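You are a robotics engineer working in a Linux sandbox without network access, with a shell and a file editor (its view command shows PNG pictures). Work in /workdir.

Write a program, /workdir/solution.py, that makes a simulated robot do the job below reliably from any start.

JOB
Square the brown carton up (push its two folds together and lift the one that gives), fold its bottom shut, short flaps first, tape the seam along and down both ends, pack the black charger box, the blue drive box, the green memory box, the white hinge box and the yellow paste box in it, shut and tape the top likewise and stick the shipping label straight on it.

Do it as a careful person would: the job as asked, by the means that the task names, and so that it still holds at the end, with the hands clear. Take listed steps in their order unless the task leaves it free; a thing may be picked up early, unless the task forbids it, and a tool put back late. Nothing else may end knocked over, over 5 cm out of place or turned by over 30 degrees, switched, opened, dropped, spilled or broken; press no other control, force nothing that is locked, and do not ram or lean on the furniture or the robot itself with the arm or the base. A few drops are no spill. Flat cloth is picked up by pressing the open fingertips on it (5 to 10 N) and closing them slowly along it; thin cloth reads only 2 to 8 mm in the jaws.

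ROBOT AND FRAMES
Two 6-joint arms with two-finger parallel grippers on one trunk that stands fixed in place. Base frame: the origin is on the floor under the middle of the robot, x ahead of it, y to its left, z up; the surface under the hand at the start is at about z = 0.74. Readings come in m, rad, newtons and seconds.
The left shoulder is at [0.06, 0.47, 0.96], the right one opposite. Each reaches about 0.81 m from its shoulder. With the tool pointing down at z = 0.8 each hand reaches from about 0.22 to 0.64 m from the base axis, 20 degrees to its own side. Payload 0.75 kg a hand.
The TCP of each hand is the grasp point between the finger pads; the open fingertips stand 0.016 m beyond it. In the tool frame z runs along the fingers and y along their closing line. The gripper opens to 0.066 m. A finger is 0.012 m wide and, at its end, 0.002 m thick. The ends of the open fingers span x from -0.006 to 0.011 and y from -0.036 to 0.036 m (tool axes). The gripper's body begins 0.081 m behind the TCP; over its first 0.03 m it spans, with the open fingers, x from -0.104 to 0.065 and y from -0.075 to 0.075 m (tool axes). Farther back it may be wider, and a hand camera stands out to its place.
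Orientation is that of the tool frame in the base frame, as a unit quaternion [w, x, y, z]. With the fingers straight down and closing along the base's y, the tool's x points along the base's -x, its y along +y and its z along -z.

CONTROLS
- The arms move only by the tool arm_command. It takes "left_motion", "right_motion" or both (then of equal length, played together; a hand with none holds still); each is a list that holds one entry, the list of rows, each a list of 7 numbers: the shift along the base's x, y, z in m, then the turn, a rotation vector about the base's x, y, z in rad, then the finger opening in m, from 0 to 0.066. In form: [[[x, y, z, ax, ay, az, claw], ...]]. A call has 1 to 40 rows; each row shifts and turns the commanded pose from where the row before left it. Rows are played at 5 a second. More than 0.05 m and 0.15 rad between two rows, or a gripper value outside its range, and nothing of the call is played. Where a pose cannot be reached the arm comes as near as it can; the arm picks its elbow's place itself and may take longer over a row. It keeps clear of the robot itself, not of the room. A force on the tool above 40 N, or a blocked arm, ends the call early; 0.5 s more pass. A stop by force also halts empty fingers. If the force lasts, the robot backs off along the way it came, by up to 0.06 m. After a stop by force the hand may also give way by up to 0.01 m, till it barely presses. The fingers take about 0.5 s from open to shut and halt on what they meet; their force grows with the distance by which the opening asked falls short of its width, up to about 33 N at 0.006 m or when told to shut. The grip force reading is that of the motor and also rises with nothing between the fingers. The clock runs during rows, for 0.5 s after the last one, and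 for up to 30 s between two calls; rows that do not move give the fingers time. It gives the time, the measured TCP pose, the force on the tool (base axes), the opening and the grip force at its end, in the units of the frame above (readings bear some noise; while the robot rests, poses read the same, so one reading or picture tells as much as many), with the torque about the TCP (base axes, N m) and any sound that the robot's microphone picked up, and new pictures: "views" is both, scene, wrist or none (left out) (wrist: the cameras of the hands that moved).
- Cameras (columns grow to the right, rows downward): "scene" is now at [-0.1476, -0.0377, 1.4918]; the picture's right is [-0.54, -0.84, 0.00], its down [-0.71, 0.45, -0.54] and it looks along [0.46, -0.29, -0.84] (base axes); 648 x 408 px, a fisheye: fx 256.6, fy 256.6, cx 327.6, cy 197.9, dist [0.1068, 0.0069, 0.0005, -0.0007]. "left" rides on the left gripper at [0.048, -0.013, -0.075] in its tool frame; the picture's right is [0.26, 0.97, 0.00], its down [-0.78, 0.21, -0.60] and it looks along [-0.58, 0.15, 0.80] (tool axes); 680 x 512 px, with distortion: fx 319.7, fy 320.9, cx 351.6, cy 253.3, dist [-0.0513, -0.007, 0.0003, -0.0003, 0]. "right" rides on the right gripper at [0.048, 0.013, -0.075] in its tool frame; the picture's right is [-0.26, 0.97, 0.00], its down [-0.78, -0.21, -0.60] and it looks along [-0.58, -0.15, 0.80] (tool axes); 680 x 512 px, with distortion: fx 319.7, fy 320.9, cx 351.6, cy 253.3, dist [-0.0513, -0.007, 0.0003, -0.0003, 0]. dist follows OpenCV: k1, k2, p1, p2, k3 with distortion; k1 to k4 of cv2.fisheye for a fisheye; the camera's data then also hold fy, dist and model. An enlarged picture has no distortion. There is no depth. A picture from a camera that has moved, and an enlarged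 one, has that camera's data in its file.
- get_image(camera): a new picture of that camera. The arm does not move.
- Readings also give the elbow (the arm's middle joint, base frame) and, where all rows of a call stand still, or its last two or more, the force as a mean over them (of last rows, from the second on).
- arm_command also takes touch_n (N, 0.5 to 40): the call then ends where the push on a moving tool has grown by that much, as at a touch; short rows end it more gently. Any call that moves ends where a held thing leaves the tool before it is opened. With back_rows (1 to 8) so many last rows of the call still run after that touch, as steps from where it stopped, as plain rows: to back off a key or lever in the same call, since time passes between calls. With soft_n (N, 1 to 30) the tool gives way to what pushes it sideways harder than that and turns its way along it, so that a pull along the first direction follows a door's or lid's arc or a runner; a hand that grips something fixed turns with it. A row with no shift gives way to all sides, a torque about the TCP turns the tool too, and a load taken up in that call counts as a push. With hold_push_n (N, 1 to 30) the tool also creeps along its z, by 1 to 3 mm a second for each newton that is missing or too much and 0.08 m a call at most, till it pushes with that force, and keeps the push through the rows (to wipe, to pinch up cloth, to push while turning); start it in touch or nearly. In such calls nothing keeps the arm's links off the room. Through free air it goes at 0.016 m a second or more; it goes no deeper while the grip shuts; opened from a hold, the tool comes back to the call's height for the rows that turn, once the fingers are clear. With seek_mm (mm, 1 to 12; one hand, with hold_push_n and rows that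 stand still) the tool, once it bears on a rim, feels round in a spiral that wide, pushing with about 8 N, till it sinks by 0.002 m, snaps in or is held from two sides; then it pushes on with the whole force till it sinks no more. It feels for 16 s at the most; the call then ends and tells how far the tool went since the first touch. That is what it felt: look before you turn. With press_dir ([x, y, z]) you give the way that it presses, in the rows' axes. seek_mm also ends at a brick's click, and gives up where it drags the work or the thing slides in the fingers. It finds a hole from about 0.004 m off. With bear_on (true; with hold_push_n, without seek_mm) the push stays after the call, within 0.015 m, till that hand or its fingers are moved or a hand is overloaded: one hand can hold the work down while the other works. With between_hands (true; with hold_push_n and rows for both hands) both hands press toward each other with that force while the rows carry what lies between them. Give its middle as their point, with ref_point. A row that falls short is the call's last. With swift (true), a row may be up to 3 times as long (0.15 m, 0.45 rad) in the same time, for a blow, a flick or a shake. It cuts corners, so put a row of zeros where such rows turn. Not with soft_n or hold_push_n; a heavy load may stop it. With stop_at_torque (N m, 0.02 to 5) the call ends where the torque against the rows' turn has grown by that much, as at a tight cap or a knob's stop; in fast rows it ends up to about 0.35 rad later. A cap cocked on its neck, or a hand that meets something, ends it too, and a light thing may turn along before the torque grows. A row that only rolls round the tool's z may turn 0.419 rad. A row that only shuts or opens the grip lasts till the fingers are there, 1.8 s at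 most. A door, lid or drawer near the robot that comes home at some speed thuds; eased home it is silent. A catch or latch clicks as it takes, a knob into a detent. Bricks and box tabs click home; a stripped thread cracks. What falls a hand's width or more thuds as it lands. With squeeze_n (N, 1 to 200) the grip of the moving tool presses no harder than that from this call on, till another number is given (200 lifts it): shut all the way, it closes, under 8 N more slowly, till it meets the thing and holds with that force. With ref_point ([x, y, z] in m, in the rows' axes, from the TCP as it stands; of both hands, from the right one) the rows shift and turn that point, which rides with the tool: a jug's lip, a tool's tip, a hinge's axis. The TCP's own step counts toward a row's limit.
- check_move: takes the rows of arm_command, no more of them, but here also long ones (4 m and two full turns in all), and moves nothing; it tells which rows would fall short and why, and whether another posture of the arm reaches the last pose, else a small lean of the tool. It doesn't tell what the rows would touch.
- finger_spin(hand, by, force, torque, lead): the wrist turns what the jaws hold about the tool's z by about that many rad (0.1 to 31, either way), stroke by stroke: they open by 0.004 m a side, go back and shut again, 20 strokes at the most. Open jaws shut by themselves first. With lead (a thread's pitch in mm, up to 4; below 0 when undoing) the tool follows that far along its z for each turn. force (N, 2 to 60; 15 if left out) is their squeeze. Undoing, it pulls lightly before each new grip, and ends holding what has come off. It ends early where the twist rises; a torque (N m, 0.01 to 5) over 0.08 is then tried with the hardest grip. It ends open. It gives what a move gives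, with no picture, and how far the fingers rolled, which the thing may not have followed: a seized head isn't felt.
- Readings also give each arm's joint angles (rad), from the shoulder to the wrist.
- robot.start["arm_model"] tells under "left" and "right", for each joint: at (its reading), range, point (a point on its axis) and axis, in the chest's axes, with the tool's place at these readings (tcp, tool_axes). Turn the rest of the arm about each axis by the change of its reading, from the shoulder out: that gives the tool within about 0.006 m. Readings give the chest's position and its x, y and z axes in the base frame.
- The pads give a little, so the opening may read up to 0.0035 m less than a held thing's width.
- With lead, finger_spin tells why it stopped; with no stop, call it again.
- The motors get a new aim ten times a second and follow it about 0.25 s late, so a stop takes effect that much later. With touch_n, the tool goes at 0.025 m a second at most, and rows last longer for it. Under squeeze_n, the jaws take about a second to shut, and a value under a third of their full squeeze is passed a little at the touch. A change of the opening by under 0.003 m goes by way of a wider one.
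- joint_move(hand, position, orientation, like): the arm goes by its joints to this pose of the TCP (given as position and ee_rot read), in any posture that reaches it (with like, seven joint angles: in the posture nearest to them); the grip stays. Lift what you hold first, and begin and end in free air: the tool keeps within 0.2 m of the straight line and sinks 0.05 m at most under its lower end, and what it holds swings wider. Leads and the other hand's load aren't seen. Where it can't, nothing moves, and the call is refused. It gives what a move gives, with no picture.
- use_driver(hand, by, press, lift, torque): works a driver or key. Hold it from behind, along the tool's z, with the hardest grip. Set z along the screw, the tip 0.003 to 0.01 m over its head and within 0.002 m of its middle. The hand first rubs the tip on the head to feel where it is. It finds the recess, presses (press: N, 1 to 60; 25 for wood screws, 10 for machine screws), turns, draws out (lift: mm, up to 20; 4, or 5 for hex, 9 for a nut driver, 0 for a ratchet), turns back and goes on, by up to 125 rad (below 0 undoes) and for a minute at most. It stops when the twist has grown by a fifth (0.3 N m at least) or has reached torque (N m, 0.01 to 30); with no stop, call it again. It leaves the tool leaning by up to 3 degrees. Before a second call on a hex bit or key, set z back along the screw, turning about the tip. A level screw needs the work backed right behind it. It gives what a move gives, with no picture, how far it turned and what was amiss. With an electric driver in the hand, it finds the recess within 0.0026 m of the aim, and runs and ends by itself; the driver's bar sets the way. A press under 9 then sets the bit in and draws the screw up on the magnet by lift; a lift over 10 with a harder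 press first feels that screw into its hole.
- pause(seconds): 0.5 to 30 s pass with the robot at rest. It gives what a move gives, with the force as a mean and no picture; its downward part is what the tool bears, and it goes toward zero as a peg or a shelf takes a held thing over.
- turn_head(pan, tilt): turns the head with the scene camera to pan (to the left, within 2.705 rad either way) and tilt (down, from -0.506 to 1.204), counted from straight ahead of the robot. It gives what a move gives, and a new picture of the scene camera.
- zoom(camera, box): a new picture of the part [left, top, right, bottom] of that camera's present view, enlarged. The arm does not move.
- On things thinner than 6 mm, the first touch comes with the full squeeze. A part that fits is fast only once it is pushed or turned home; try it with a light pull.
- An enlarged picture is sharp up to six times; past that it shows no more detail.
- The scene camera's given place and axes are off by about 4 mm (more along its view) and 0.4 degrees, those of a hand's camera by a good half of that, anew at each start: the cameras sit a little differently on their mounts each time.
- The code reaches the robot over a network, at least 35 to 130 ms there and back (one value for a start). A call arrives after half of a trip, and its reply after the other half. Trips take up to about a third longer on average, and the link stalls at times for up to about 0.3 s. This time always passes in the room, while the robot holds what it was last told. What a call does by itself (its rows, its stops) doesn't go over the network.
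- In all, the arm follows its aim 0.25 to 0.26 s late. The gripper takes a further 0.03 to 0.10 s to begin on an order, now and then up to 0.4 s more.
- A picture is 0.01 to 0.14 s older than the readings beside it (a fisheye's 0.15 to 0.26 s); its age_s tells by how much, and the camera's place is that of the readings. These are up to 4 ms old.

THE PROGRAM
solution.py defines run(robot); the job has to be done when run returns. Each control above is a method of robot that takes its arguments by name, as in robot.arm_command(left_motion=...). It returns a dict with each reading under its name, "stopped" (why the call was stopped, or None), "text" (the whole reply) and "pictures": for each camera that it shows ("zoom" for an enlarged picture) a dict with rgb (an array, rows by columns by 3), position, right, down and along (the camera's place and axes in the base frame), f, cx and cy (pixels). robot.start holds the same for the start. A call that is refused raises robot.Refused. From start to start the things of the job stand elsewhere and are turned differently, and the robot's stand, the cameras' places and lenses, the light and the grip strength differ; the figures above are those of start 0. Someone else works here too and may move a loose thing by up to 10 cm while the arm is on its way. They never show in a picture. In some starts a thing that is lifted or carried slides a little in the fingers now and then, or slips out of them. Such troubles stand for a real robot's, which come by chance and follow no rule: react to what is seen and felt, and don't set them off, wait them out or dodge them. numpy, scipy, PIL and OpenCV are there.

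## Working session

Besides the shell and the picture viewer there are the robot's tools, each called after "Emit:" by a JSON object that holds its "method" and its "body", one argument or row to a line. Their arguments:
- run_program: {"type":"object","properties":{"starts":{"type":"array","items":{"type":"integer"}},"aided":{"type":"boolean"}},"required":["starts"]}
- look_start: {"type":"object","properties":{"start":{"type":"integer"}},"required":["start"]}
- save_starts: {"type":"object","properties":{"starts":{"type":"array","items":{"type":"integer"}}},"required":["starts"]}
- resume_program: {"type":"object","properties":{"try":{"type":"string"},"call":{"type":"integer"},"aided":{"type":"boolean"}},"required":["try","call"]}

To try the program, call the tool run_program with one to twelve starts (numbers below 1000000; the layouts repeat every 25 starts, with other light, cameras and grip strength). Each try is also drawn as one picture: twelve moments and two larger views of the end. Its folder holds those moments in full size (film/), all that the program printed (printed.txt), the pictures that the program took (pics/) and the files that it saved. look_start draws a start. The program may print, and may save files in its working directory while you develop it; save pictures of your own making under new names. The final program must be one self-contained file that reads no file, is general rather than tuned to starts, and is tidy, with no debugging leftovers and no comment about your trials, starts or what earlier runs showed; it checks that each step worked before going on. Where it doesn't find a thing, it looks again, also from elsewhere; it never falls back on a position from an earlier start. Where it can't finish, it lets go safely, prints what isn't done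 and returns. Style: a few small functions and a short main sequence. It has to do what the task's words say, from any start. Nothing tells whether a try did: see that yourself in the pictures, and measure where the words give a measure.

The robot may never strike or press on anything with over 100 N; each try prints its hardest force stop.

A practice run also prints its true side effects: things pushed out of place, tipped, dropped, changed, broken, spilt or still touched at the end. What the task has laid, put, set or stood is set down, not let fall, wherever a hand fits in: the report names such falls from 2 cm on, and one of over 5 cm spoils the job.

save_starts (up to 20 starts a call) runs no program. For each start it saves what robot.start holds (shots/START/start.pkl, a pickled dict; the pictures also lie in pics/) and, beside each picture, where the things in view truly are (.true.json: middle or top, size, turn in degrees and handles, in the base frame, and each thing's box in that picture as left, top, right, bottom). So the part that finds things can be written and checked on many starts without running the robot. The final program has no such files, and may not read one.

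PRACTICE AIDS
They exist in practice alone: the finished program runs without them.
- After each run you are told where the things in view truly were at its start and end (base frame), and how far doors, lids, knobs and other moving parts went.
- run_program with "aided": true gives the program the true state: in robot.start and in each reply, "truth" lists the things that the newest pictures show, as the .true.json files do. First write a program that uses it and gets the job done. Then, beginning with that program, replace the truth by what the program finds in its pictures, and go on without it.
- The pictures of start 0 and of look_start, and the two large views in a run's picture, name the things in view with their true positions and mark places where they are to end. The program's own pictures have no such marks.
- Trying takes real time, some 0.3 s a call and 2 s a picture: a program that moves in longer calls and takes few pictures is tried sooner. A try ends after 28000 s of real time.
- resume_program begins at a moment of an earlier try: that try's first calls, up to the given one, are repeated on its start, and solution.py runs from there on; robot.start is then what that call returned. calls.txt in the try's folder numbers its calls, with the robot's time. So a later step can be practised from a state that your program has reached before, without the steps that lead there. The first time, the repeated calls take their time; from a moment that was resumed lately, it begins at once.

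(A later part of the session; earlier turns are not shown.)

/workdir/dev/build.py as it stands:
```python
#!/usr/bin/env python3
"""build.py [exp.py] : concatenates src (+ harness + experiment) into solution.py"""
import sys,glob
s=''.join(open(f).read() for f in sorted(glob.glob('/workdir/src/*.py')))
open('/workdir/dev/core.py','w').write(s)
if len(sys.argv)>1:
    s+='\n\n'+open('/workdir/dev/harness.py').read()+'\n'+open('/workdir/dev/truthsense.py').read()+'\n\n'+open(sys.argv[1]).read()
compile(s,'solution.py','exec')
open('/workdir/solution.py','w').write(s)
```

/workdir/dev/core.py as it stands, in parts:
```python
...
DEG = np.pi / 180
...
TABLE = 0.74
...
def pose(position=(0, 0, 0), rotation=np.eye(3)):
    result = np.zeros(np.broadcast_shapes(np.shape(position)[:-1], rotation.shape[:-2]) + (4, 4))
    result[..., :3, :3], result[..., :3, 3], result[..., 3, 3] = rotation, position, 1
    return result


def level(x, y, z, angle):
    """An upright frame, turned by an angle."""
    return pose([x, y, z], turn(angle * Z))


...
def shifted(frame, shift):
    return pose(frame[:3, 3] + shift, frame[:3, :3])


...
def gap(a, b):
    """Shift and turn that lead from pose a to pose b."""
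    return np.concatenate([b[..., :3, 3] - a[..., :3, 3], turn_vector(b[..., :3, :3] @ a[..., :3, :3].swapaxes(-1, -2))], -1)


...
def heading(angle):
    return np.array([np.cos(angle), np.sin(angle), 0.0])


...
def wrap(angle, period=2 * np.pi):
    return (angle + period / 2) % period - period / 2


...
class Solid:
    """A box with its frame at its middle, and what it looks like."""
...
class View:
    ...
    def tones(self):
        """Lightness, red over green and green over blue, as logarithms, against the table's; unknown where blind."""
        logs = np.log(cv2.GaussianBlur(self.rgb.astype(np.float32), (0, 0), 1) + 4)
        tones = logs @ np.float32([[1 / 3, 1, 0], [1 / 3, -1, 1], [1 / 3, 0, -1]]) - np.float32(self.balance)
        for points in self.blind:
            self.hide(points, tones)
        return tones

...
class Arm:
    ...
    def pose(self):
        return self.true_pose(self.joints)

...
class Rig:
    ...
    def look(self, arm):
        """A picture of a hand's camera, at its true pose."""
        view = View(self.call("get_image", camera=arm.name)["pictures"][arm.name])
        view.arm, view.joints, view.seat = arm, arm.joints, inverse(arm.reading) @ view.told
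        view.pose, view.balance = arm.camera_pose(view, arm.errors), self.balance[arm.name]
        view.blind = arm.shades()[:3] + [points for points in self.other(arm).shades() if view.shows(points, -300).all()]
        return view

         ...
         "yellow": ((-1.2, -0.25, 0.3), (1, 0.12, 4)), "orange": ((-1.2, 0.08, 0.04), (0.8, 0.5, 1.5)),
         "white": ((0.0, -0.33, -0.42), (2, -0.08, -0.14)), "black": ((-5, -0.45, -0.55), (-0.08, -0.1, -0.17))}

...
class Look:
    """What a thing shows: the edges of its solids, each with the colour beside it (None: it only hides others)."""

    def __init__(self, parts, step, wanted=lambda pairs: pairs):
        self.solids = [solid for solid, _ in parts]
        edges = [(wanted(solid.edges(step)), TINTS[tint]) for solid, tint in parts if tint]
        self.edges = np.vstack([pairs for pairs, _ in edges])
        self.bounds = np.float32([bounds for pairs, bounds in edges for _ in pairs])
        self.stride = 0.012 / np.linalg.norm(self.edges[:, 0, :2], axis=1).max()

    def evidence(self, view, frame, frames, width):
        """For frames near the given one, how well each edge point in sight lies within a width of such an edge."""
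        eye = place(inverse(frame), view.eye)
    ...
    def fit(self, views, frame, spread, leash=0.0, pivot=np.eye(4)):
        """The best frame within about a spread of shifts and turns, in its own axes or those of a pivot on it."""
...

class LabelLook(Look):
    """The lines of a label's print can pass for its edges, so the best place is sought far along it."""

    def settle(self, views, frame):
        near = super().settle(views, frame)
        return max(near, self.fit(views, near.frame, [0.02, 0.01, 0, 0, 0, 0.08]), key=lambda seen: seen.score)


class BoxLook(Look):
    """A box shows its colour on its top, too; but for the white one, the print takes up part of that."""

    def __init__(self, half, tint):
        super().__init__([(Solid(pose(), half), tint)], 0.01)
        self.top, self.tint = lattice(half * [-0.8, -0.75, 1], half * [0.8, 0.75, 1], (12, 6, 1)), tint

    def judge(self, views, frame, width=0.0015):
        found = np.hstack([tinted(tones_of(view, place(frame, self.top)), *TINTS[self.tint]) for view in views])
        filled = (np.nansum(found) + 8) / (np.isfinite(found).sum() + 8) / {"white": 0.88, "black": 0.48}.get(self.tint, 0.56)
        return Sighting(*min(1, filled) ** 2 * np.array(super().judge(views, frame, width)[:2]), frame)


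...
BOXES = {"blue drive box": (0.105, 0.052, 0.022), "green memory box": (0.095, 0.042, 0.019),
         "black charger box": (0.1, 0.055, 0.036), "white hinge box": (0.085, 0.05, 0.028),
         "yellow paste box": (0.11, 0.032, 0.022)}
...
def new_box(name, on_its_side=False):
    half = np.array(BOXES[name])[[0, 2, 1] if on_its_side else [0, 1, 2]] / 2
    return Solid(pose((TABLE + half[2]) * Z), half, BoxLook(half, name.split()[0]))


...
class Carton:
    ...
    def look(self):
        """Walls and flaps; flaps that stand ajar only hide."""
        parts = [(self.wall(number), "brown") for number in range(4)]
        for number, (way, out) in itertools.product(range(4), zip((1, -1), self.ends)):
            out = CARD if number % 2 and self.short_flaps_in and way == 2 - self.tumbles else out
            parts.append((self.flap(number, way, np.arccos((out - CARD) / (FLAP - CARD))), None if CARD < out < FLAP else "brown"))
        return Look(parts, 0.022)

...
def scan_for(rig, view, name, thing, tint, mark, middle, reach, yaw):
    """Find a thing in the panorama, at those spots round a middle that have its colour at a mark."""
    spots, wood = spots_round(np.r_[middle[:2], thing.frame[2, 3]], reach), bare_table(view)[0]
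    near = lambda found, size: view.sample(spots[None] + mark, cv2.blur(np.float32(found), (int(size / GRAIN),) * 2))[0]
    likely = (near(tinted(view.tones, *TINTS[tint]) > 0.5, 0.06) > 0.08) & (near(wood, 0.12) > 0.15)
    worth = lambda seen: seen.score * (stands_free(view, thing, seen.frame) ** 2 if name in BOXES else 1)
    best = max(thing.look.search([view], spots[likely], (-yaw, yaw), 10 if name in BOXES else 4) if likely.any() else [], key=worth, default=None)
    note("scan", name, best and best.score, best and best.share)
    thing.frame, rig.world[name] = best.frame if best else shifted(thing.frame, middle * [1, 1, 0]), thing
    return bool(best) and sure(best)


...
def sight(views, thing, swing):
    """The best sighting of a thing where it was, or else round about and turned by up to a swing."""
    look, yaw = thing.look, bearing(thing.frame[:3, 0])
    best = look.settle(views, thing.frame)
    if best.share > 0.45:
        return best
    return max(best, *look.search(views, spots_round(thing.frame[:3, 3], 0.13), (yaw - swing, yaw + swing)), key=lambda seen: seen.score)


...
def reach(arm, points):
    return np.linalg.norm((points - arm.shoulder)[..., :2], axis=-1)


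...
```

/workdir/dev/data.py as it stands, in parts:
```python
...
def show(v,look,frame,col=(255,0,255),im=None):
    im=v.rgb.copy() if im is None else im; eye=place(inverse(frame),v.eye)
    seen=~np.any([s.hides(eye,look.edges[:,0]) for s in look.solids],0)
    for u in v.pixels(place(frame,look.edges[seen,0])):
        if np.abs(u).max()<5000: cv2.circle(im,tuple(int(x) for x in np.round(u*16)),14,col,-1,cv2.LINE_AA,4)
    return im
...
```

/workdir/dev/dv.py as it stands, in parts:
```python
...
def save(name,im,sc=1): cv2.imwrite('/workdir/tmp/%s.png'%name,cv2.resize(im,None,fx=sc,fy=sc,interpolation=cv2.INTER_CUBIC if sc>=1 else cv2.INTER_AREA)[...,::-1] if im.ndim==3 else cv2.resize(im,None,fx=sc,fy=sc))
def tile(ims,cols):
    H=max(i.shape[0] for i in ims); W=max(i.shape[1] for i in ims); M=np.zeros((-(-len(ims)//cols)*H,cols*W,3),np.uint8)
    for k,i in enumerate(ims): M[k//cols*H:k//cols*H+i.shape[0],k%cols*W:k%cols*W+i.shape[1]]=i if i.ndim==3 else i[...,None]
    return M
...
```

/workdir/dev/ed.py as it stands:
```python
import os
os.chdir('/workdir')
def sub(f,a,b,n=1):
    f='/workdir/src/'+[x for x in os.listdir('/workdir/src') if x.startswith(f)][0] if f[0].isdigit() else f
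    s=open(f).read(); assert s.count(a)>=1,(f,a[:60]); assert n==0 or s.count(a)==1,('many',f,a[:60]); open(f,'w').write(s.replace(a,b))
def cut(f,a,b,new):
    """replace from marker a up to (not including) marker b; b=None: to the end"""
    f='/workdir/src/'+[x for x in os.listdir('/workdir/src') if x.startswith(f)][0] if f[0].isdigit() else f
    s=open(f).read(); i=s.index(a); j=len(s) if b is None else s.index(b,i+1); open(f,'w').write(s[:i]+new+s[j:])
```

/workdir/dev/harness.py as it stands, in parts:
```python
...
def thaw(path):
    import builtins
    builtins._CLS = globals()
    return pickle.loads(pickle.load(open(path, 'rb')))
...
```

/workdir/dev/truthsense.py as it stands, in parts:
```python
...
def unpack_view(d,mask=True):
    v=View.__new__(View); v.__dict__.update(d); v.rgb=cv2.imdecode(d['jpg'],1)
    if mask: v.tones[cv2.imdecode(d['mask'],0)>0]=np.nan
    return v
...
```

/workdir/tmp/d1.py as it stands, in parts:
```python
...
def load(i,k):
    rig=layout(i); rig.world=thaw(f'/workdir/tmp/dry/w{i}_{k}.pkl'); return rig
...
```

```bash
cd /workdir && python3 - <<'E'
import sys; sys.path.insert(0,'dev')
from ed import *
sub('35','''"black": ((-5, -0.45, -0.55), (-0.08, -0.1, -0.17))}''','''"black": ((-5, -0.45, -0.55), (-0.08, -0.1, -0.17)),
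         "pale": ((-0.25, -0.33, -0.42), (2, -0.05, -0.1)), "dark": ((-5, -0.45, -0.55), (-0.2, 0.03, 0.03))}''')
sub('35','''[(Solid(pose(), half), tint)], 0.01)''','''[(Solid(pose(), half), {"white": "pale", "black": "dark"}.get(tint, tint))], 0.01)''')
sub('50','''& (near(wood, 0.12) > 0.15)
''','''& (near(wood, 0.12) > 0.15)
    likely &= np.minimum(*(reach(arm, spots) for arm in rig.arms)) < 0.79
''')
E
python3 dev/build.py; ls runs/073_start73 | head -30; ls runs/073_start73/*black* ; cat tmp/h5.py | head -30
cat > tmp/p13.py <<'E'
import sys; sys.path.insert(0,'/workdir/tmp')
from p1 import *
import dv, multiprocessing as mp
dv.note=lambda *a:None
def one(f):
    d=pickle.load(open(f,'rb'))
    if d['true'] is None: return None
    n=d['name']; views=[unpack_view(v) for v in d['views']]
    if abs(d['true'][2,3]-TABLE-BOXES[n][2]/2)>.003: return None
    rng=np.random.default_rng(hash(f)%1000); out=[]
    for r in (0.0,0.02,0.045):
        box=new_box(n); a=rng.uniform(0,7); box.frame=shifted(d['true'],r*heading(a))@level(0,0,0,rng.normal()*r*5)
        s=sight(views,box,np.pi/2); g=gap(d['true'],s.frame)
        out.append((s.score,s.share,np.linalg.norm(g[:2])*1000,abs(wrap(g[5],np.pi))/DEG))
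    return f[14:],''.join((v.arm or 'h')[0] for v in views),d['s'][:2],out
if __name__=='__main__':
    L=sorted(f for c in sys.argv[1:] for f in glob.glob('/workdir/runs/073_*/*see*_%s*'%c))
    print(len(L)); A=[]
    with mp.Pool(2) as p:
        for r in p.imap(one,L):
            if r is None: continue
            A.append(r[3])
            if max(o[2] for o in r[3])>7 or min(o[1] for o in r[3])<.42: print(r[0],r[1],'%.2f %.2f |'%r[2],' | '.join('%.2f %.2f %.0f %.0f'%o for o in r[3]),flush=True)
    print(len(A),np.round(np.median(A,0),2))
E
OMP_NUM_THREADS=1 timeout 550 python3 tmp/p13.py black white
```

```text
043_see1_carton.pkl
047_see2_carton.pkl
060_see3_carton.pkl
061_step00.pkl
062_see4_carton.pkl
071_see5_carton.pkl
085_see6_carton.pkl
086_step01.pkl
087_see7_carton.pkl
092_see8_carton.pkl
096_short.pkl
100_see9_carton.pkl
102_step02.pkl
103_see10_carton.pkl
110_see11_carton.pkl
114_long.pkl
120_see12_carton.pkl
122_step03.pkl
123_see13_carton.pkl
125_see14_tape.pkl
127_see15_tape.pkl
132_see16_carton.pkl
137_see17_carton.pkl
138_see18_held.pkl
143_see19_carton.pkl
150_see20_carton.pkl
151_see21_held.pkl
161_see22_carton.pkl
162_see23_held.pkl
173_see24_carton.pkl
runs/073_start73/327_see57_black.pkl
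runs/073_start73/329_see58_black.pkl
runs/073_start73/330_see59_black.pkl
runs/073_start73/335_see60_black.pkl
runs/073_start73/336_see61_black.pkl
runs/073_start73/339_see63_black.pkl
runs/073_start73/341_see64_black.pkl
import re,glob
for f in sorted(glob.glob('/workdir/runs/07[013]_start*/log.txt')):
    step=''; prev=''
    for l in open(f):
        m=re.match(r'\[(\d+)\] STEP (\d+)',l)
        if m: step=m.group(2)
        m=re.match(r'\[(\d+)\] SEE (\w+) (\w+) (\S+) (\S+) moved (\S+) (\S+) (\S+) (\S+) err (\S+) ?(\S*)',l)
        if m and m.group(2) not in('held',) and (float(m.group(6))**2+float(m.group(7))**2)**.5>28 and float(m.group(5))>.3 and (m.group(10)=='?' or abs(float(m.group(10)))<8): print(f[14:25],'step',step,l[:90].strip())
104multiprocessing.pool.RemoteTraceback: 
"""
Traceback (most recent call last):
  File "/workdir/tmp/p13.py", line 7, in one
    if d['true'] is None: return None
       ~^^^^^^^^
TypeError: byte indices must be integers or slices, not str
"""

The above exception was the direct cause of the following exception:

Traceback (most recent call last):
  File "/workdir/tmp/p13.py", line 20, in <module>
    for r in p.imap(one,L):
             ~~~~~~^^^^^^^
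TypeError: byte indices must be integers or slices, not str
```

```bash
cd /workdir && cat dev/harness.py; grep -n "def ld" -A8 dev/dv.py
```

```text
# ======== development harness ========
import re, pickle, os, sys, time, traceback
np.set_printoptions(precision=3, suppress=True, linewidth=200)
_LOG = None
_RIG = None
def note(*a):
    global _LOG
    if _LOG is None: _LOG = open('log.txt', 'a')
    print('[%s]' % (getattr(_RIG, 'calls', '-')), *[round(x, 4) if isinstance(x, float) else x for x in a], file=_LOG, flush=True)
def keep(name, what):
    pickle.dump(freeze(what), open('%03d_%s.pkl' % (getattr(_RIG, 'calls', 0), name), 'wb'))
def freeze(o):
    import io
    class P(pickle.Pickler):
        def reducer_override(self, x):
            if isinstance(x, type) and x.__module__ == Rig.__module__: return (eval, ('__import__("builtins")._CLS[%r]' % x.__name__,))
            return NotImplemented
    b = io.BytesIO(); P(b).dump(o); return b.getvalue()
def thaw(path):
    import builtins
    builtins._CLS = globals()
    return pickle.loads(pickle.load(open(path, 'rb')))
_call = Rig.call
def _traced(self, control, **k):
    global _RIG
    _RIG = self
    r = _call(self, control, **k)
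    self.calls = getattr(self, 'calls', 0) + 1
    if control in ('arm_command', 'pause', 'joint_move'):
        s = ''
        with open('raw.pkl','ab') as f: pickle.dump([(self.calls,a.name,a.command,a.reading,a.joints,a.force,r[a.name+'_wrist_torque'],r['stopped'],list(k)) for a in self.arms],f)
        for a in self.arms:
            if control != 'arm_command' or a.name + '_motion' in k:
                g = gap(a.goal, a.pose)
                s += ' %s p%s e%s r%.1f F%s w%.1f %s' % (a.name[0].upper(), np.round(a.pose[:3, 3], 3), np.round(g[:3] * 1000).astype(int), np.linalg.norm(g[3:]) / DEG, np.round(a.force).astype(int), a.width * 1000, np.round(a.joints, 1) if control!='arm_command' or len(k[a.name+'_motion'][0])>14 else '')
        note('t%.0f' % r['t'], s, {x: y for x, y in k.items() if 'motion' not in x and control!='joint_move'} or '', *[l.replace('the force on the tool changed by as much as was asked','touch').replace('; the commanded pose now lies on the row\'s line, as far along as the tool got','')[:200] for l in r['text'].split('\n') if not re.match(r'(t:|left_|right_|chest|head|left joints|right joints|stops so far)',l)])
    if 'right_wrist_torque' in r: self.torque=np.array(r['right_wrist_torque'])
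    if r.get('truth'): self.truth = {**getattr(self, 'truth', {}), **{t['name']: t for t in r['truth']}}; self.fresh = {t['name']: t for t in r['truth']}
    return r
Rig.call = _traced
def checkpoint(rig, name=''):
    robot = rig.robot
    rig.robot = None
    pickle.dump(freeze(rig), open('ck_%d.pkl' % rig.calls, 'wb'))
    rig.robot = robot
    note('CHECKPOINT', name, rig.calls)
    if name: print('ck', name, rig.calls)
def restore(robot, run=None, call=None):
    """state of the earlier try whose readings match the resumed start"""
    global _RIG
    import glob
    rig = thaw('/workdir/runs/%s/ck_%d.pkl' % (run, call))
    rig.robot = robot
    _RIG = rig
    return rig
def angles(rig):
    return {''.join(w[0] for w in k[13:].split()): t['now'] for k, t in getattr(rig, 'fresh', {}).items() if 'now' in t}
def snap(rig, name, points=None, arm=None):
    v = rig.look(arm) if arm else rig.survey(points)
    cv2.imwrite('s%03d_%s.png' % (rig.calls, name), v.rgb[:, :, ::-1])
    c = getattr(rig, 'fresh', {}).get('brown carton')
    note('snap', name, c and (c['centre'], c['yaw'], c['tilt'], c['size']), angles(rig))
    keep(name, pack_view(v))
    return v

def seat(arm):
    s=-arm.side
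    return pose([0.048,0.013*s,-0.075],Rotation.from_matrix(np.c_[[-0.26*s,0.97,0],[-0.78,-0.21*s,-0.6],[-0.58,-0.15*s,0.8]]).as_matrix())
def viewpose(arm,target,dist,axes):
    """TCP pose with these axes whose camera has the target in the picture's middle-top"""
    c=seat(arm); d=unit(c[:3,2]-0.15*c[:3,1])
    return pose(np.array(target)-axes@(c[:3,3]+dist*d),axes)
def wz(rig,arm,name,pts,v=None):
    v=v or rig.look(arm); u=v.pixels(np.array(pts)).reshape(-1,2); m=(u.max(0)+u.min(0))/2; h=np.ptp(u,axis=0).max()/2
    z=View(rig.call('zoom',camera=arm.name,box=[int(max(0,m[0]-h)),int(max(0,m[1]-h)),int(min(680,m[0]+h)),int(min(512,m[1]+h))])['pictures']['zoom'])
    z.pose=v.pose@inverse(v.told)@z.told
    cv2.imwrite('s%03d_%s.png'%(rig.calls,name),z.rgb[:,:,::-1]); keep(name,z); return z

HALF=np.array([0.1235,0.0935,0.05])
def truebox(rig):
    """carton frame from truth: x to the left wall, z to the top, y to the back wall"""
    t=rig.truth; c=np.array(t['brown carton']['centre']); f=rig.fresh
    for k in ('left wall','right wall','back wall'):
        if 'brown carton '+k in f: z=-unit(f['brown carton '+k]['axis']); break
    else: z=None
    for k,s in (('front bottom flap',1),('back bottom flap',-1),('front top flap',-1),('back top flap',1)):
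        if 'brown carton '+k in f: x=s*unit(f['brown carton '+k]['axis']); break
    else: x=None
    y=unit(np.cross(z,x)); x=np.cross(y,z)
    w=[f['brown carton '+k]['now'] for k in ('left wall','right wall') if 'brown carton '+k in f]+[180-f['brown carton back wall']['now'] for k in [0] if 'brown carton back wall' in f]
    a=np.mean(w)*DEG
    B=pose(c+0.00175*y+0.09*(y*np.sin(a)-x*np.cos(a)),np.c_[x,y,z]); note('box',B[:3,3],x,z,a/DEG)
    return B,a
def trueflat(rig):
    t=rig.truth['brown carton']; return pose(np.r_[t['centre'][:2],TABLE],turn(Z*(t['yaw']+90)*DEG))
def truegun(rig,guess):
    """frame at the roller's middle from truth; guess = its rough pose"""
    g=getattr(rig,'fresh',{}).get('red tape gun')
    if not g: note('no gun truth'); return guess
    c=np.array(g['centre']); h=np.array(g['handles'][0])-c
    def res(v):
        M=turn(v)@guess[:3,:3]; w=np.hypot(*M[:2,0])
        return np.r_[(M@[-0.093,-0.017,0]-h)/0.001,(np.arccos(M[2,2])/DEG-g['tilt'])/0.5,w*wrap(bearing(M[:,0])-g['yaw']*DEG)/DEG/0.5,v/0.2]
    s=optimize.least_squares(res,np.zeros(3)); M=turn(s.x)@guess[:3,:3]
    out=pose(c+M@[0.139,-0.052,0],M); note('truegun',gap(guess,out)[:3]*1000,gap(guess,out)[3:]/DEG,s.fun[:5]); return out
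7:def ld(pat):
8-    f=sorted(glob.glob('/workdir/runs/'+pat)); return thaw(f[-1])
9-def draw(v,pts,col=(255,0,255),im=None,closed=True):
10-    im=v.rgb.copy() if im is None else im
11-    cv2.polylines(im,[np.round(v.pixels(np.array(pts))*16).astype(np.int32)],closed,col,1,cv2.LINE_AA,4); return im
12-def save(name,im,sc=1): cv2.imwrite('/workdir/tmp/%s.png'%name,cv2.resize(im,None,fx=sc,fy=sc,interpolation=cv2.INTER_CUBIC if sc>=1 else cv2.INTER_AREA)[...,::-1] if im.ndim==3 else cv2.resize(im,None,fx=sc,fy=sc))
13-def tile(ims,cols):
14-    H=max(i.shape[0] for i in ims); W=max(i.shape[1] for i in ims); M=np.zeros((-(-len(ims)//cols)*H,cols*W,3),np.uint8)
15-    for k,i in enumerate(ims): M[k//cols*H:k//cols*H+i.shape[0],k%cols*W:k%cols*W+i.shape[1]]=i if i.ndim==3 else i[...,None]
```

```bash
cd /workdir && sed -i "s/d=pickle.load(open(f,'rb'))/d=thaw(f)/" tmp/p13.py && OMP_NUM_THREADS=1 timeout 570 python3 tmp/p13.py black white
```

```text
104
073_start51/047_see4_black.pkl l 0.23 0.60 | 0.24 0.61 1 0 | 0.24 0.61 1 0 | 0.20 0.48 9 1
073_start51/052_see5_black.pkl l 0.31 0.66 | 0.31 0.67 1 0 | 0.21 0.54 14 0 | 0.31 0.67 1 0
073_start51/398_see81_black.pkl l 0.18 0.56 | 0.18 0.56 3 0 | 0.10 0.32 25 0 | 0.17 0.54 3 0
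073_start51/403_see84_black.pkl r 0.19 0.57 | 0.18 0.54 2 0 | 0.15 0.39 21 0 | 0.26 0.58 182 80
073_start56/372_see70_white.pkl r 0.31 0.57 | 0.37 0.65 3 0 | 0.31 0.53 18 0 | 0.37 0.65 3 0
073_start61/334_see58_black.pkl l 0.21 0.51 | 0.27 0.62 0 0 | 0.27 0.62 1 1 | 0.19 0.50 23 1
073_start61/339_see59_black.pkl l 0.18 0.48 | 0.27 0.63 0 0 | 0.27 0.63 1 0 | 0.22 0.48 34 0
073_start61/344_see62_black.pkl r 0.21 0.62 | 0.21 0.62 2 0 | 0.21 0.62 2 0 | 0.14 0.53 32 0
073_start63/338_see65_black.pkl l 0.24 0.52 | 0.30 0.62 2 0 | 0.30 0.61 2 0 | 0.21 0.46 32 0
073_start69/356_see63_black.pkl l 0.23 0.60 | 0.23 0.60 3 0 | 0.23 0.60 2 0 | 0.19 0.46 26 0
073_start69/361_see66_black.pkl r 0.20 0.60 | 0.20 0.60 1 0 | 0.20 0.60 1 0 | 0.12 0.45 16 0
073_start71/349_see63_black.pkl r 0.21 0.61 | 0.21 0.62 2 0 | 0.21 0.62 2 0 | 0.14 0.49 10 0
073_start72/327_see58_black.pkl l 0.26 0.60 | 0.27 0.62 1 0 | 0.27 0.62 1 1 | 0.18 0.46 20 1
073_start72/352_see65_white.pkl h 0.11 0.28 | 0.09 0.35 118 71 | 0.09 0.34 109 20 | 0.13 0.39 138 90
073_start72/355_see66_white.pkl hl 0.30 0.37 | 0.13 0.29 0 0 | 0.13 0.29 0 0 | 0.13 0.29 0 0
073_start72/357_see67_white.pkl l 0.15 0.38 | 0.11 0.39 4 7 | 0.11 0.39 4 7 | 0.08 0.27 26 45
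073_start72/358_see68_white.pkl lh 0.20 0.32 | 0.11 0.39 4 7 | 0.11 0.39 4 6 | 0.10 0.37 22 81
073_start72/364_see69_white.pkl l 0.07 0.25 | 0.00 0.00 14 21 | 0.00 0.00 32 19 | 0.00 0.00 34 10
073_start72/365_see70_white.pkl lh 0.14 0.41 | 0.00 0.00 14 21 | 0.00 0.00 12 21 | 0.00 0.00 56 37
073_start72/368_see72_white.pkl h 0.12 0.38 | 0.00 0.00 14 21 | 0.00 0.00 34 26 | 0.00 0.00 45 29
073_start72/370_see73_white.pkl l 0.12 0.30 | 0.00 0.00 14 21 | 0.00 0.00 34 16 | 0.00 0.00 42 1
073_start72/371_see74_white.pkl lh 0.18 0.33 | 0.00 0.00 14 21 | 0.00 0.00 16 16 | 0.00 0.00 43 39
073_start72/377_see76_white.pkl h 0.12 0.37 | 0.00 0.00 14 21 | 0.00 0.00 34 25 | 0.00 0.00 52 23
073_start72/379_see77_white.pkl l 0.12 0.29 | 0.00 0.00 14 21 | 0.00 0.00 14 21 | 0.00 0.00 42 27
073_start72/380_see78_white.pkl lh 0.17 0.34 | 0.00 0.00 14 21 | 0.00 0.00 17 21 | 0.00 0.00 49 47
073_start72/386_see80_white.pkl h 0.13 0.39 | 0.00 0.00 14 21 | 0.00 0.00 7 22 | 0.00 0.00 33 23
073_start72/388_see81_white.pkl l 0.09 0.27 | 0.00 0.00 14 21 | 0.00 0.00 30 20 | 0.00 0.00 35 40
073_start72/389_see82_white.pkl lh 0.17 0.33 | 0.00 0.00 14 21 | 0.00 0.00 8 30 | 0.00 0.00 32 24
073_start72/395_see84_white.pkl h 0.13 0.39 | 0.00 0.00 14 21 | 0.00 0.00 33 21 | 0.00 0.00 41 56
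073_start72/397_see85_white.pkl l 0.09 0.28 | 0.00 0.00 14 21 | 0.00 0.00 15 24 | 0.00 0.00 32 15
073_start72/398_see86_white.pkl lh 0.17 0.33 | 0.00 0.00 14 21 | 0.00 0.00 31 33 | 0.00 0.00 59 31
073_start73/330_see59_black.pkl lh 0.21 0.40 | 0.46 0.67 1 0 | 0.35 0.50 14 0 | 0.46 0.67 1 0
073_start73/358_see68_white.pkl r 0.21 0.58 | 0.21 0.58 1 0 | 0.21 0.58 1 0 | 0.15 0.46 11 0
94 [[0.27 0.61 1.85 0.33]
 [0.26 0.6  2.   0.34]
 [0.25 0.6  2.22 0.36]]
```

```bash
cd /workdir && cat src/70_tape* src/75_label*
```

```text
# ---------------------------------------------------------------- taping

# The tool's pose on the lying gun's handle, and how far the gun then droops till its handle rests on the gripper.
GUN_GRASP = fingertips([-0.062, -0.015, 0.002], aim(-Z, -Y))
DROOP = 42 * DEG
GUN_HOLD = pose([-0.0625, -0.014, 0.007], turn([5.3 * DEG, -DROOP, -1 * DEG]) @ GUN_GRASP[:3, :3])
# How far the gun twists between the pads per N m that pries them.
PRYING = 5 * DEG
WALL, TOP = BODY[1] + ROLLER_RADIUS, CARD + ROLLER_RADIUS
# A stroke of the roller in the lid's frame: its push, its way through the air, and the stops that it rolls through.
# A place is y, z and the gun's lean in degrees. The stops lie so close that the tape spans a stretch where it does not take.
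Stroke = collections.namedtuple("Stroke", "push way stops")
UP_THE_END = Stroke(5.5 * Y, [(-0.19, -0.02, 30), (-0.16, -0.036, 38)], [(-WALL, -0.04, 38), (-WALL, -0.006, 38)])
ONTO_THE_TOP = Stroke(-9 * Z, [(-WALL - 0.003, 0.016, 36), (-0.133, 0.032, 30), (-0.106, 0.03, 12)], [(-0.106, TOP, 8), (-0.07, TOP, 4)])
ALONG = Stroke(-9 * Z, [], [(y, TOP, -8 - 130 * y) for y in np.linspace(-0.047, 0.116, 6)])
DOWN_THE_END = Stroke(-5.5 * Y, [(0.118, TOP + 0.005, -26), (0.13, TOP + 0.005, -44), (0.145, 0.012, -56)],
                      [(WALL, -0.013, -60), (WALL, -0.05, -60)])
CUT = [(0.144, -0.05, -57), (0.148, -0.058, -46), (0.17, -0.054, -28), (0.185, 0.06, -28)]


def gun_pose(lid, y, z, lean):
    """The gun's frame with its roller over the seam, a little beyond its line as the gun slips only toward the robot."""
    return lid @ pose([0.003, y, z], turn(lean * DEG * X) @ np.c_[-Z, -Y, -X]) @ pose(-ROLLER)


def take_hold(arm, hold):
    """Note that the hand has the gun, with the tool at this pose in the gun's frame."""
    arm.hold = hold
    arm.carry(place(inverse(hold), GUN_OUTLINE), hold[2, :3], GUN_WEIGHT, place(inverse(hold), ROLL), place(inverse(hold), ROLLER))


def plan_gun_grasp(rig):
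    grasp = rig.world["tape gun"].frame @ GUN_GRASP
    run = lambda twist: [shifted(grasp, up * Z) @ level(0, 0, 0, twist * DEG) for up in (0.1, 0, 0.22)]
    return rig.plan(rig.right, run, 0.045, touch=("tape gun", "table"), twist=(0, 4, -4, 8, -8))


def take_gun(rig):
    """It is lifted with a light grip, so that it droops. It belongs where it is taken from, unless it came there by slipping out."""
    locate(rig, "tape gun")
    arm, gun, plans = rig.right, rig.world["tape gun"], approach(rig, "tape gun", [plan_gun_grasp(rig)])
    rig.play(plans, np.s_[1:2], speed=0.1, rest=2, gently=True)
    rig.grip(arm, 0, squeeze=22)
    if abs(arm.width - 0.02) > 0.006:
        raise Failed("the tape gun's handle is not between the fingers")
    take_hold(arm, GUN_HOLD)
    if gun.returned and not gun.at_home:
        gun.home = gun.frame
    rig.gun, gun.returned = rig.world.pop("tape gun"), False
    rig.play(plans, np.s_[2:], speed=0.1, rest=3)
    rig.grip(arm, 0)


def plan_gun_return(rig, home):
    """The gun's head is set on the table, which turns it level between the fingers."""
    arm, foot = rig.right, ROLLER * [1, 0, 0] + 0.01 * X
    grips = np.linspace(GUN_HOLD[:3, 3], GUN_GRASP[:3, 3] + 0.002 * Z, 7) + (arm.hold - GUN_HOLD)[:3, 3] * [1, 1, 0]

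    def run(twist, aside):
        lowered = [home @ level(0, aside, 0, twist * DEG) @ pose(foot + turn(droop * Y) @ (grip - foot), GUN_GRASP[:3, :3])
                   for droop, grip in zip(np.linspace(DROOP, 0, 7), grips)]
        return [shifted(lowered[0], 0.06 * Z)] + lowered

    arm.carried, outline = arm.carried[:0], arm.carried
    with rig.supposing({"tape gun": None}):
        plan = rig.plan(arm, run, 0.022, touch=("table",), twist=(0, 5, -5, 10, -10, 15, -15), aside=(0, -0.012))
    arm.carried = outline
    return plan


def put_gun_back(rig):
    """Lay the gun where it belongs, and see that it lies there."""
    arm, gun = rig.right, rig.gun
    if not len(arm.carried):
        take_gun(rig)
    if arm.holds:
        plan = plan_gun_return(rig, gun.home)
        rig.enter(plan)
        with contextlib.suppress(Failed):
            rig.play([plan], np.s_[1:], speed=0.06, rest=2)
    lose(rig, arm, "tape gun", gun, arm.hold if arm.pose[2, 3] > TABLE + 0.05 else GUN_GRASP)
    rig.grip(arm, 0.045)
    rig.move({arm: [shifted(arm.goal, 0.12 * Z)]})
    park(rig, *rig.arms)
    locate(rig, "tape gun")
    gun.returned = gun.at_home
    if not gun.returned:
        raise Failed("the tape gun does not lie where it belongs")


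def plan_over(rig, arm, carton, run, opening, **options):
    """A plan for work on the shut carton with the gun off the table."""
    with rig.supposing({"carton": carton.but(flaps=CARD), "tape gun": None}):
        return rig.plan(arm, run, opening, touch=("carton",), **options)


def plan_roller(rig, carton, way, push=0 * Z, offset=0 * Z, **options):
    def aim_for(stop):
        gun, force = gun_pose(carton.lid @ pose(offset), *stop), carton.lid[:3, :3] @ push
        tool = gun @ rig.right.hold
        roller, roll = place(gun, [ROLLER, ROLL]) - tool[:3, 3]
        prying = (np.cross(roller, force) + np.cross(roll, GUN_WEIGHT * Z)) @ tool[:3, 2]
        return Aim(tool @ level(0, 0, 0, PRYING * prying), None, force)

    return plan_over(rig, rig.right, carton, lambda: map(aim_for, way), 0.022, beside=parked(rig.left), **options)


def places_of(*strokes):
    return [each for stroke in strokes for each in stroke.way + stroke.stops]


def plan_hold_shut(rig, carton, beside):
    """The left hand's open fingers come down on both long flaps."""
    lid = carton.lid

    def run(tilt, along):
        at = lambda up, force: Aim(lid @ fingertips([0, along, up], slanted(tilt, -Y, X)), None, -force * Z)
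        return [at(0.085, 0), at(0.05, 0), at(0.03, 6), at(0.005, 23), at(0.005, 0), at(0.06, 0)]

    return plan_over(rig, rig.left, carton, run, OPEN, beside=beside, tilt=(45, 38, 52), along=(0.06, 0.08))


def plan_hold_down(rig, carton, beside):
    """The left hand's shut fingers bear on the far flap, beside the gun's way; the nearer its middle, the less the carton turns."""
    lid = carton.lid

    def run(tilt, swing, across, along, roll):
        toward = heading((swing - 90) * DEG)
        axes = slanted(tilt, toward, np.cross(Z, toward)) @ turn(roll * DEG * Z)
        at = lambda up, force: Aim(lid @ fingertips([across, along, up], axes), None, -force * Z)
        return [at(0.05, 0), at(0.006, 0), at(0.005, 26), at(0.005, 0), at(0.05, 0)]

    search = functools.partial(plan_over, rig, rig.left, carton, run, 0.0, beside=beside, tilt=(45, 35, 55),
                               swing=(-30, -15, -45, -60, 0), roll=(0, 90, -90))
    plan = search(across=(0.06,), along=(0.06, 0.07))
    return plan if sound([plan], 0.2) else search(across=(0.055, 0.065, 0.075), along=(0.06, 0.08, 0.1))


def plan_taping(rig, carton):
    first, second = places_of(UP_THE_END, ONTO_THE_TOP), places_of(ALONG, DOWN_THE_END) + CUT
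    yield plan_roller(rig, carton, first + second)
    yield plan_hold_shut(rig, carton, plan_roller(rig, carton, first))
    yield plan_hold_down(rig, carton, plan_roller(rig, carton, second))


def plan_gun_work(rig, carton):
    """All that the arms do to take the gun, tape the carton and lay the gun back."""
    with rig.supposing({"carton": carton}):
        grasp = plan_gun_grasp(rig)
    yield grasp
    take_hold(rig.right, GUN_HOLD)
    plans = list(plan_taping(rig, carton))
    with rig.supposing({"carton": carton.but(flaps=CARD)}):
        plans.append(plan_gun_return(rig, rig.world["tape gun"].frame))
    rig.right.carry()
    yield from plans


def plan_closing(rig, carton):
    """All that the arms do to shut and tape the upper flaps."""
    return itertools.chain(plan_long_flaps(rig, carton), plan_short_flaps(rig, carton), plan_gun_work(rig, carton))


def roll(rig, carton, way, push=0 * Z, offset=0 * Z):
    """Take the roller along a way while the left hand braces the carton against it; tell whether tape was heard to run."""
    plan = plan_roller(rig, carton, way, push, offset, onward=True)
    if plan.score < -0.1:
        raise Failed("the tape gun cannot follow the seam")
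    brace = Aim(push=rig.left.push * Z - 0.7 * push[1] * carton.lid[:3, 1])
    rig.heard = ""
    rig.move({rig.right: plan.run, rig.left: [brace] * len(way)}, speed=0.035 if push.any() else 0.06, spin=0.4)
    probe(rig, carton)
    return "rip" in rig.heard


def sunk(arm, push):
    """How far the roller has gone beyond its aim, as a shift in the axes in which its push is given."""
    return unit(push) * np.clip(place(arm.pose - arm.goal, arm.contact) @ unit(arm.push), 0, 0.005)


def land(rig, carton, stroke, stop):
    """Set the roller on at a stop, harder and deeper and then to either side, till the tape takes.

    Gives the push and the offset with which to roll on."""
    clear = -0.007 * unit(stroke.push)
    for aside in np.outer((0, 0.007, -0.007), X):
        roll(rig, carton, [stop], offset=aside + clear)
        locate(rig, "carton")
        if stroke is not UP_THE_END:
            find_hold(rig, 3.5 * DEG)
        roll(rig, carton, [stop], offset=aside + clear / 2)
        offset = aside
        for share in (1, 1.2, 1.4, 1.6):
            taken = roll(rig, carton, [stop], share * stroke.push, offset)
            offset = offset + sunk(rig.right, stroke.push)
            if taken:
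                return (share + 0.1) * stroke.push, offset
        roll(rig, carton, [stop], offset=aside + clear)
    note("no rip at", stop)
    return 1.3 * stroke.push, 0 * Z


def lay_tape(rig, carton, stroke):
    """Roll through a stroke's stops, and land anew wherever the tape has not come along."""
    if stroke.way:
        roll(rig, carton, stroke.way)
    push, offset = land(rig, carton, stroke, stroke.stops[0])
    for stop in stroke.stops[1:]:
        if roll(rig, carton, [stop], push, offset):
            offset = offset + sunk(rig.right, push)
        else:
            push, offset = land(rig, carton, stroke, stop)


def lay_strip(rig, carton):
    """Roll one strip up the right end wall, along the seam and down the left end wall, and cut it."""
    first, shut, _ = plan_taping(rig, carton)
    first, shut = approach(rig, "carton", [first, shut], close=False)
    find_hold(rig, 0.8 * DEG)
    rig.play([shut], np.s_[1:4], speed=0.05, rest=2)
    carton.flaps = CARD
    lay_tape(rig, carton, UP_THE_END)
    lay_tape(rig, carton, ONTO_THE_TOP)
    roll(rig, carton, ONTO_THE_TOP.stops[-1:], offset=0.005 * Z)
    rig.play([shut], np.s_[4:], speed=0.1)
    down = plan_hold_down(rig, carton, plan_roller(rig, carton, places_of(ALONG, DOWN_THE_END) + CUT, onward=True))
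    rig.enter(down)
    rig.play([down], np.s_[1:3], speed=0.05)
    lay_tape(rig, carton, ALONG)
    lay_tape(rig, carton, DOWN_THE_END)
    roll(rig, carton, CUT)
    rig.play([down], np.s_[3:], speed=0.1)


def seam_views(rig, carton):
    """Pictures of the top by the head, and of each end wall by a hand."""
    yield rig.survey(carton.corners)
    for arm in rig.arms:
        wall = place(carton.lid, [0, arm.side * BODY[1], -0.01])
        square = wrap(bearing(-arm.side * carton.lid[:3, 1]) - bearing(wall - arm.shoulder)) / DEG
        plan = plan_lookout(rig, arm, wall, square + np.array([0, -20, 20, -40, 40]))
        if sound([plan]):
            yield glance(rig, plan)


def bare_places(carton, views):
    """Those places along the seam, and down to 3 cm on the end walls, that are no more orange than the card beside them."""
    places = np.array([[0, y, CARD] for y in np.linspace(-0.11, 0.11, 12)]
                      + [[0, side * BODY[1], -depth] for side in (-1, 1) for depth in (0.015, 0.031)])
    normals = np.where(places[:, 2:] > 0, Z, np.sign(places) * Y) @ carton.lid[:3, :3].T
    across = place(carton.lid, places[:, None] + np.outer((-0.036, -0.012, 0.012, 0.036), X))
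    orange = np.full(len(places), np.nan)
    for view in views:
        _, red, yellow = np.einsum("pkt,k->tp", view.tones_at(view.pixels(across)), [-0.5, 0.5, 0.5, -0.5])
        faced = (unit(view.eye - across[:, 1]) * normals).sum(1) > 0.25
        orange = np.fmax(orange, np.where(faced, red + np.maximum(yellow, 0) / 2, np.nan))
    note("orange", np.round(orange * 100))
    return places[orange < 0.1]


def tape_seam(rig, carton):
    make_ready(rig, carton, plan_gun_work)
    try:
        take_gun(rig)
        locate(rig, "carton")
        lay_strip(rig, carton)
    except Failed:
        carton.flaps = AJAR
        back_off(rig)
        raise
    finally:
        if "tape gun" not in rig.world:
            persist(rig, put_gun_back)
    locate(rig, "carton")
    views = list(seam_views(rig, carton))
    keep("tape", dict(carton=carton, views=[pack_view(v) for v in views]))
    if len(bare_places(carton, views)):
        raise Failed("the tape has a gap or a short end")


# ---------------------------------------------------------------- the label

PINCH = 0.014


def label_grasp(tilt, roll):
    """The tool's pose in the label's frame, whose x runs from the free end."""
    return fingertips([PINCH - LABEL[0], 0, 0], slanted(90 - tilt, X, roll * Z))


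def plan_peel(rig, label):
    def run(tilt, roll):
        grasp = label_grasp(tilt, roll)
        return [label @ shifted(grasp, shift) for shift in ([-0.04, 0, 0.035], [-0.022, 0, 0.002], 0 * Z, [-0.01, 0, 0.02], [0, 0, 0.06], [-0.01, 0, 0.14])]

    return rig.plan(rig.left, run, 0.022, touch=("label feeder",), tilt=(25, 32), roll=(1, -1))


def label_place(carton):
    """The label's frame on the near half of the top, as the board shows it."""
    return carton.lid @ level(-0.032, 0, CARD, -np.pi / 2)


def plan_lay(rig, carton, grasp):
    """The label's far end touches first; the hand then sinks on an arc about it, and at last slips out from under it."""
    free = 2 * LABEL[0] - PINCH

    def run():
        arc = [[free - np.sqrt(free ** 2 - min(up, 0.05) ** 2), 0, up] for up in (0.09, 0.05, 0.035, 0.02, 0.01, 0.0035)]
        away = [[0, 0, 0.008], [-0.03, 0, 0.008], [-0.06, 0, 0.07]]
        return [label_place(carton) @ shifted(grasp, shift) for shift in arc + away]

    return plan_over(rig, rig.left, carton, run, 0.01)


def plan_labelling(rig, carton):
    label = rig.world["label feeder"].frame @ pose(LABEL_SEAT)
    with rig.supposing({"carton": carton}):
        peel = plan_peel(rig, label)
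    return peel, plan_lay(rig, carton, label_grasp(**peel.choice))


def plan_rub(rig, carton, opening, stops, **options):
    """The right hand's two fingertips go along the label: stops of (along, up, push)."""
    def run(tilt, end):
        axes = level(0, 0, 0, end)[:3, :3] @ slanted(tilt, X, Y)
        return [Aim(label_place(carton) @ fingertips([along, 0, up], axes), None, -push * Z) for along, up, push in stops]

    return plan_over(rig, rig.right, carton, run, opening, tilt=(0, -15, 15, -30, 30), end=(0, np.pi), **options)


def find_label(rig, carton):
    """A sighting of the label about where it belongs on the carton."""
    locate(rig, "carton")
    look = Look([(Solid(pose(), LABEL), "white")], 0.01)
    seen = look.fit([rig.survey(carton.corners)], label_place(carton), [0.012, 0.012, 0, 0, 0, 0.1])
    note("label", seen.share, gap(label_place(carton), seen.frame))
    return seen


def peel_label(rig):
    """Pinch the label's free end and draw it up off the feeder; it then hangs from the fingers at a slant."""
    arm = rig.left
    locate(rig, "label feeder")
    (plan,) = approach(rig, "label feeder", [plan_peel(rig, rig.world["label feeder"].frame @ pose(LABEL_SEAT))], close=False)
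    rig.play([plan], np.s_[1:3], speed=0.04, rest=2)
    rig.grip(arm, 0)
    arm.hold = label_grasp(**plan.choice)
    hanging = inverse(arm.hold) @ turned(np.eye(4), 28 * DEG * Y, place(arm.hold, TIP * Z))
    rig.play([plan], np.s_[3:], speed=0.04)
    arm.carry(place(hanging, lattice(-LABEL, LABEL, (8, 6, 1))))


def hover_label(rig, carton):
    """Bring the label over its place, see that it is in the fingers, and give the plan to lay it."""
    arm = rig.left
    locate(rig, "carton")
    outline, arm.carried = arm.carried, arm.carried[:0]
    lay = plan_lay(rig, carton, arm.hold)
    arm.carried = outline
    (lay,) = approach(rig, "carton", [lay], close=False)
    arm.carry()
    points = place(arm.pose, outline)
    white = tinted(tones_of(rig.survey(points), points), *TINTS["white"])
    note("label in hand", np.nanmean(white))
    snap(rig, "label", block(carton.lid[:3, 3], [0.1, 0.12, 0.04]))
    snap(rig, "labelw", arm=arm)
    if np.nansum(white) < 0.12 * np.isfinite(white).sum():
        raise Failed("the label is not between the fingers")
    return lay


def lay_label(rig, carton, lay):
    """The right hand holds the label's far half down while the left one lets go."""
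    rig.play([lay], np.s_[1:6], speed=0.03)
    press = plan_rub(rig, carton, 0.04, [(0.035, 0.06, 0), (0.035, 0.002, 0), (0.035, 0, 5), (0.035, 0, 0), (0.035, 0.05, 0)])
    rig.enter(press)
    rig.play([press], np.s_[1:3], speed=0.05)
    rig.move({rig.left: [lay.run[6]._replace(opening=0.009)]}, speed=0.01, rest=3)
    rig.play([lay], np.s_[7:8], speed=0.02)
    rig.play([lay], np.s_[8:], speed=0.08)
    rig.play([press], np.s_[3:], speed=0.08)
    park(rig, *rig.arms)


def stick_label(rig, carton):
    if not len(rig.left.carried):
        if find_label(rig, carton).share > 0.45:
            return
        make_ready(rig, carton, plan_labelling)
        peel_label(rig)
    lay_label(rig, carton, hover_label(rig, carton))
    if not sure(find_label(rig, carton)):
        raise Failed("the label does not lie on the carton")


def rub_label(rig, carton):
    """Press the label on all over, and see that it lies straight."""
    stops = [stop for along in (0.045, 0.015, -0.015, -0.045) for stop in ((along, 0.012, 0), (along, 0, 6), (along, 0.012, 0))]
    for opening in (0.062, 0.02):
        plan = plan_rub(rig, carton, opening, [(0.045, 0.04, 0)] + stops + [(-0.045, 0.04, 0)])
        rig.play(approach(rig, "carton", [plan], close=False), np.s_[1:], speed=0.05)
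    park(rig, rig.right)
    seen = find_label(rig, carton)
    if not sure(seen) or abs(gap(label_place(carton), seen.frame)[5]) > 8 * DEG:
        raise Failed("the label does not lie straight")
```

```bash
cd /workdir && python3 - <<'E'
import sys; sys.path.insert(0,'dev')
from ed import *
cut('35','class LabelLook','class BoxLook','''class PrintedLook(Look):
    """Lines of print can pass for edges, so the best place is also sought farther round."""

    trust = 0.55

    def settle(self, views, frame):
        near = super().settle(views, frame)
        return max(near, self.fit(views, near.frame, [0.02, 0.012, 0, 0, 0, 0.08]), key=lambda seen: seen.score)


''')
sub('35','class BoxLook(Look)','class BoxLook(PrintedLook)')
sub('35','''only hides others)."""
''','''only hides others)."""

    trust = 0.45
''')
sub('40','LabelLook','PrintedLook')
sub('50','''    if best.share > 0.45:
        return best
    return max(best, *look''','''    if best.share > look.trust:
        return best
    return max(best, *look''')
E
python3 dev/build.py; sed -i "s/rng=np.random.default_rng(hash(f)%1000)/rng=np.random.default_rng(sum(f.encode()))/; s/L=sorted(f for c in sys.argv\[1:\] for f in glob.glob('\/workdir\/runs\/073_\*\/\*see\*_%s\*'%c))/L=sorted(f for c in sys.argv[1:] for f in glob.glob('\/workdir\/runs\/073_*\/*see*_%s*'%c) if 'start72' not in f or int(f.split('\/')[-1][:3])<360)/" tmp/p13.py; time OMP_NUM_THREADS=1 timeout 570 python3 tmp/p13.py black white
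python3 - <<'E'
import sys; sys.path.insert(0,'/workdir/tmp')
from p1 import *
import dv
dv.note=lambda *a:None
d=thaw('/workdir/runs/073_start51/403_see84_black.pkl'); v=unpack_view(d['views'][0]); n=d['name']
ims=[]
for k in range(8):
    box=new_box(n); box.frame=shifted(d['true'],.06*heading(k*.8)); s=sight([v],box,np.pi/2); g=gap(d['true'],s.frame); print(np.round(s[:2],2),np.round(g*1000))
    if np.linalg.norm(g[:2])>.01: ims.append(show(v,box.look,s.frame))
m=v.rgb.copy(); m[np.isnan(v.tones[...,0])]//=3
save('a',tile([m]+ims[:1],2))
E
```

```text
90
073_start51/047_see4_black.pkl l 0.23 0.60 | 0.24 0.61 1 0 | 0.24 0.52 17 0 | 0.24 0.61 1 0
073_start51/398_see81_black.pkl l 0.18 0.56 | 0.18 0.56 3 0 | 0.15 0.49 3 0 | 0.27 0.50 198 3
073_start51/403_see84_black.pkl r 0.19 0.57 | 0.18 0.54 2 0 | 0.15 0.48 3 0 | 0.27 0.48 199 9
073_start66/332_see58_white.pkl r 0.23 0.60 | 0.23 0.60 3 1 | 0.16 0.38 21 1 | 0.23 0.60 3 1
073_start72/352_see65_white.pkl h 0.11 0.28 | 0.09 0.35 118 71 | 0.09 0.34 96 87 | 0.08 0.33 122 60
073_start72/355_see66_white.pkl hl 0.30 0.37 | 0.13 0.29 0 0 | 0.13 0.29 0 0 | 0.10 0.23 13 25
073_start72/357_see67_white.pkl l 0.15 0.38 | 0.11 0.39 4 7 | 0.11 0.39 4 5 | 0.11 0.39 4 6
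073_start72/358_see68_white.pkl lh 0.20 0.32 | 0.11 0.39 4 7 | 0.11 0.39 4 6 | 0.11 0.38 2 2
80 [[0.31 0.62 1.64 0.31]
 [0.31 0.62 1.71 0.29]
 [0.3  0.62 1.84 0.38]]
[0.27 0.48] [ 199.  -15.    0.    0.    0. -155.]
[0.27 0.48] [ 199.  -15.    0.    0.    0. -153.]
[0.09 0.24] [ 38.   8.   0.   0.   0. -21.]
[0.16 0.52] [-2. -0.  0.  0.  0. -5.]
[0.16 0.42] [20.  4.  0.  0.  0. -6.]
[0.16 0.42] [20.  4.  0.  0.  0. -0.]
[0.27 0.48] [ 199.  -15.    0.    0.    0. -155.]
[0.27 0.48] [ 199.  -15.    0.    0.    0. -154.]
real	0m34.844s
user	1m4.140s
sys	0m1.741s
```

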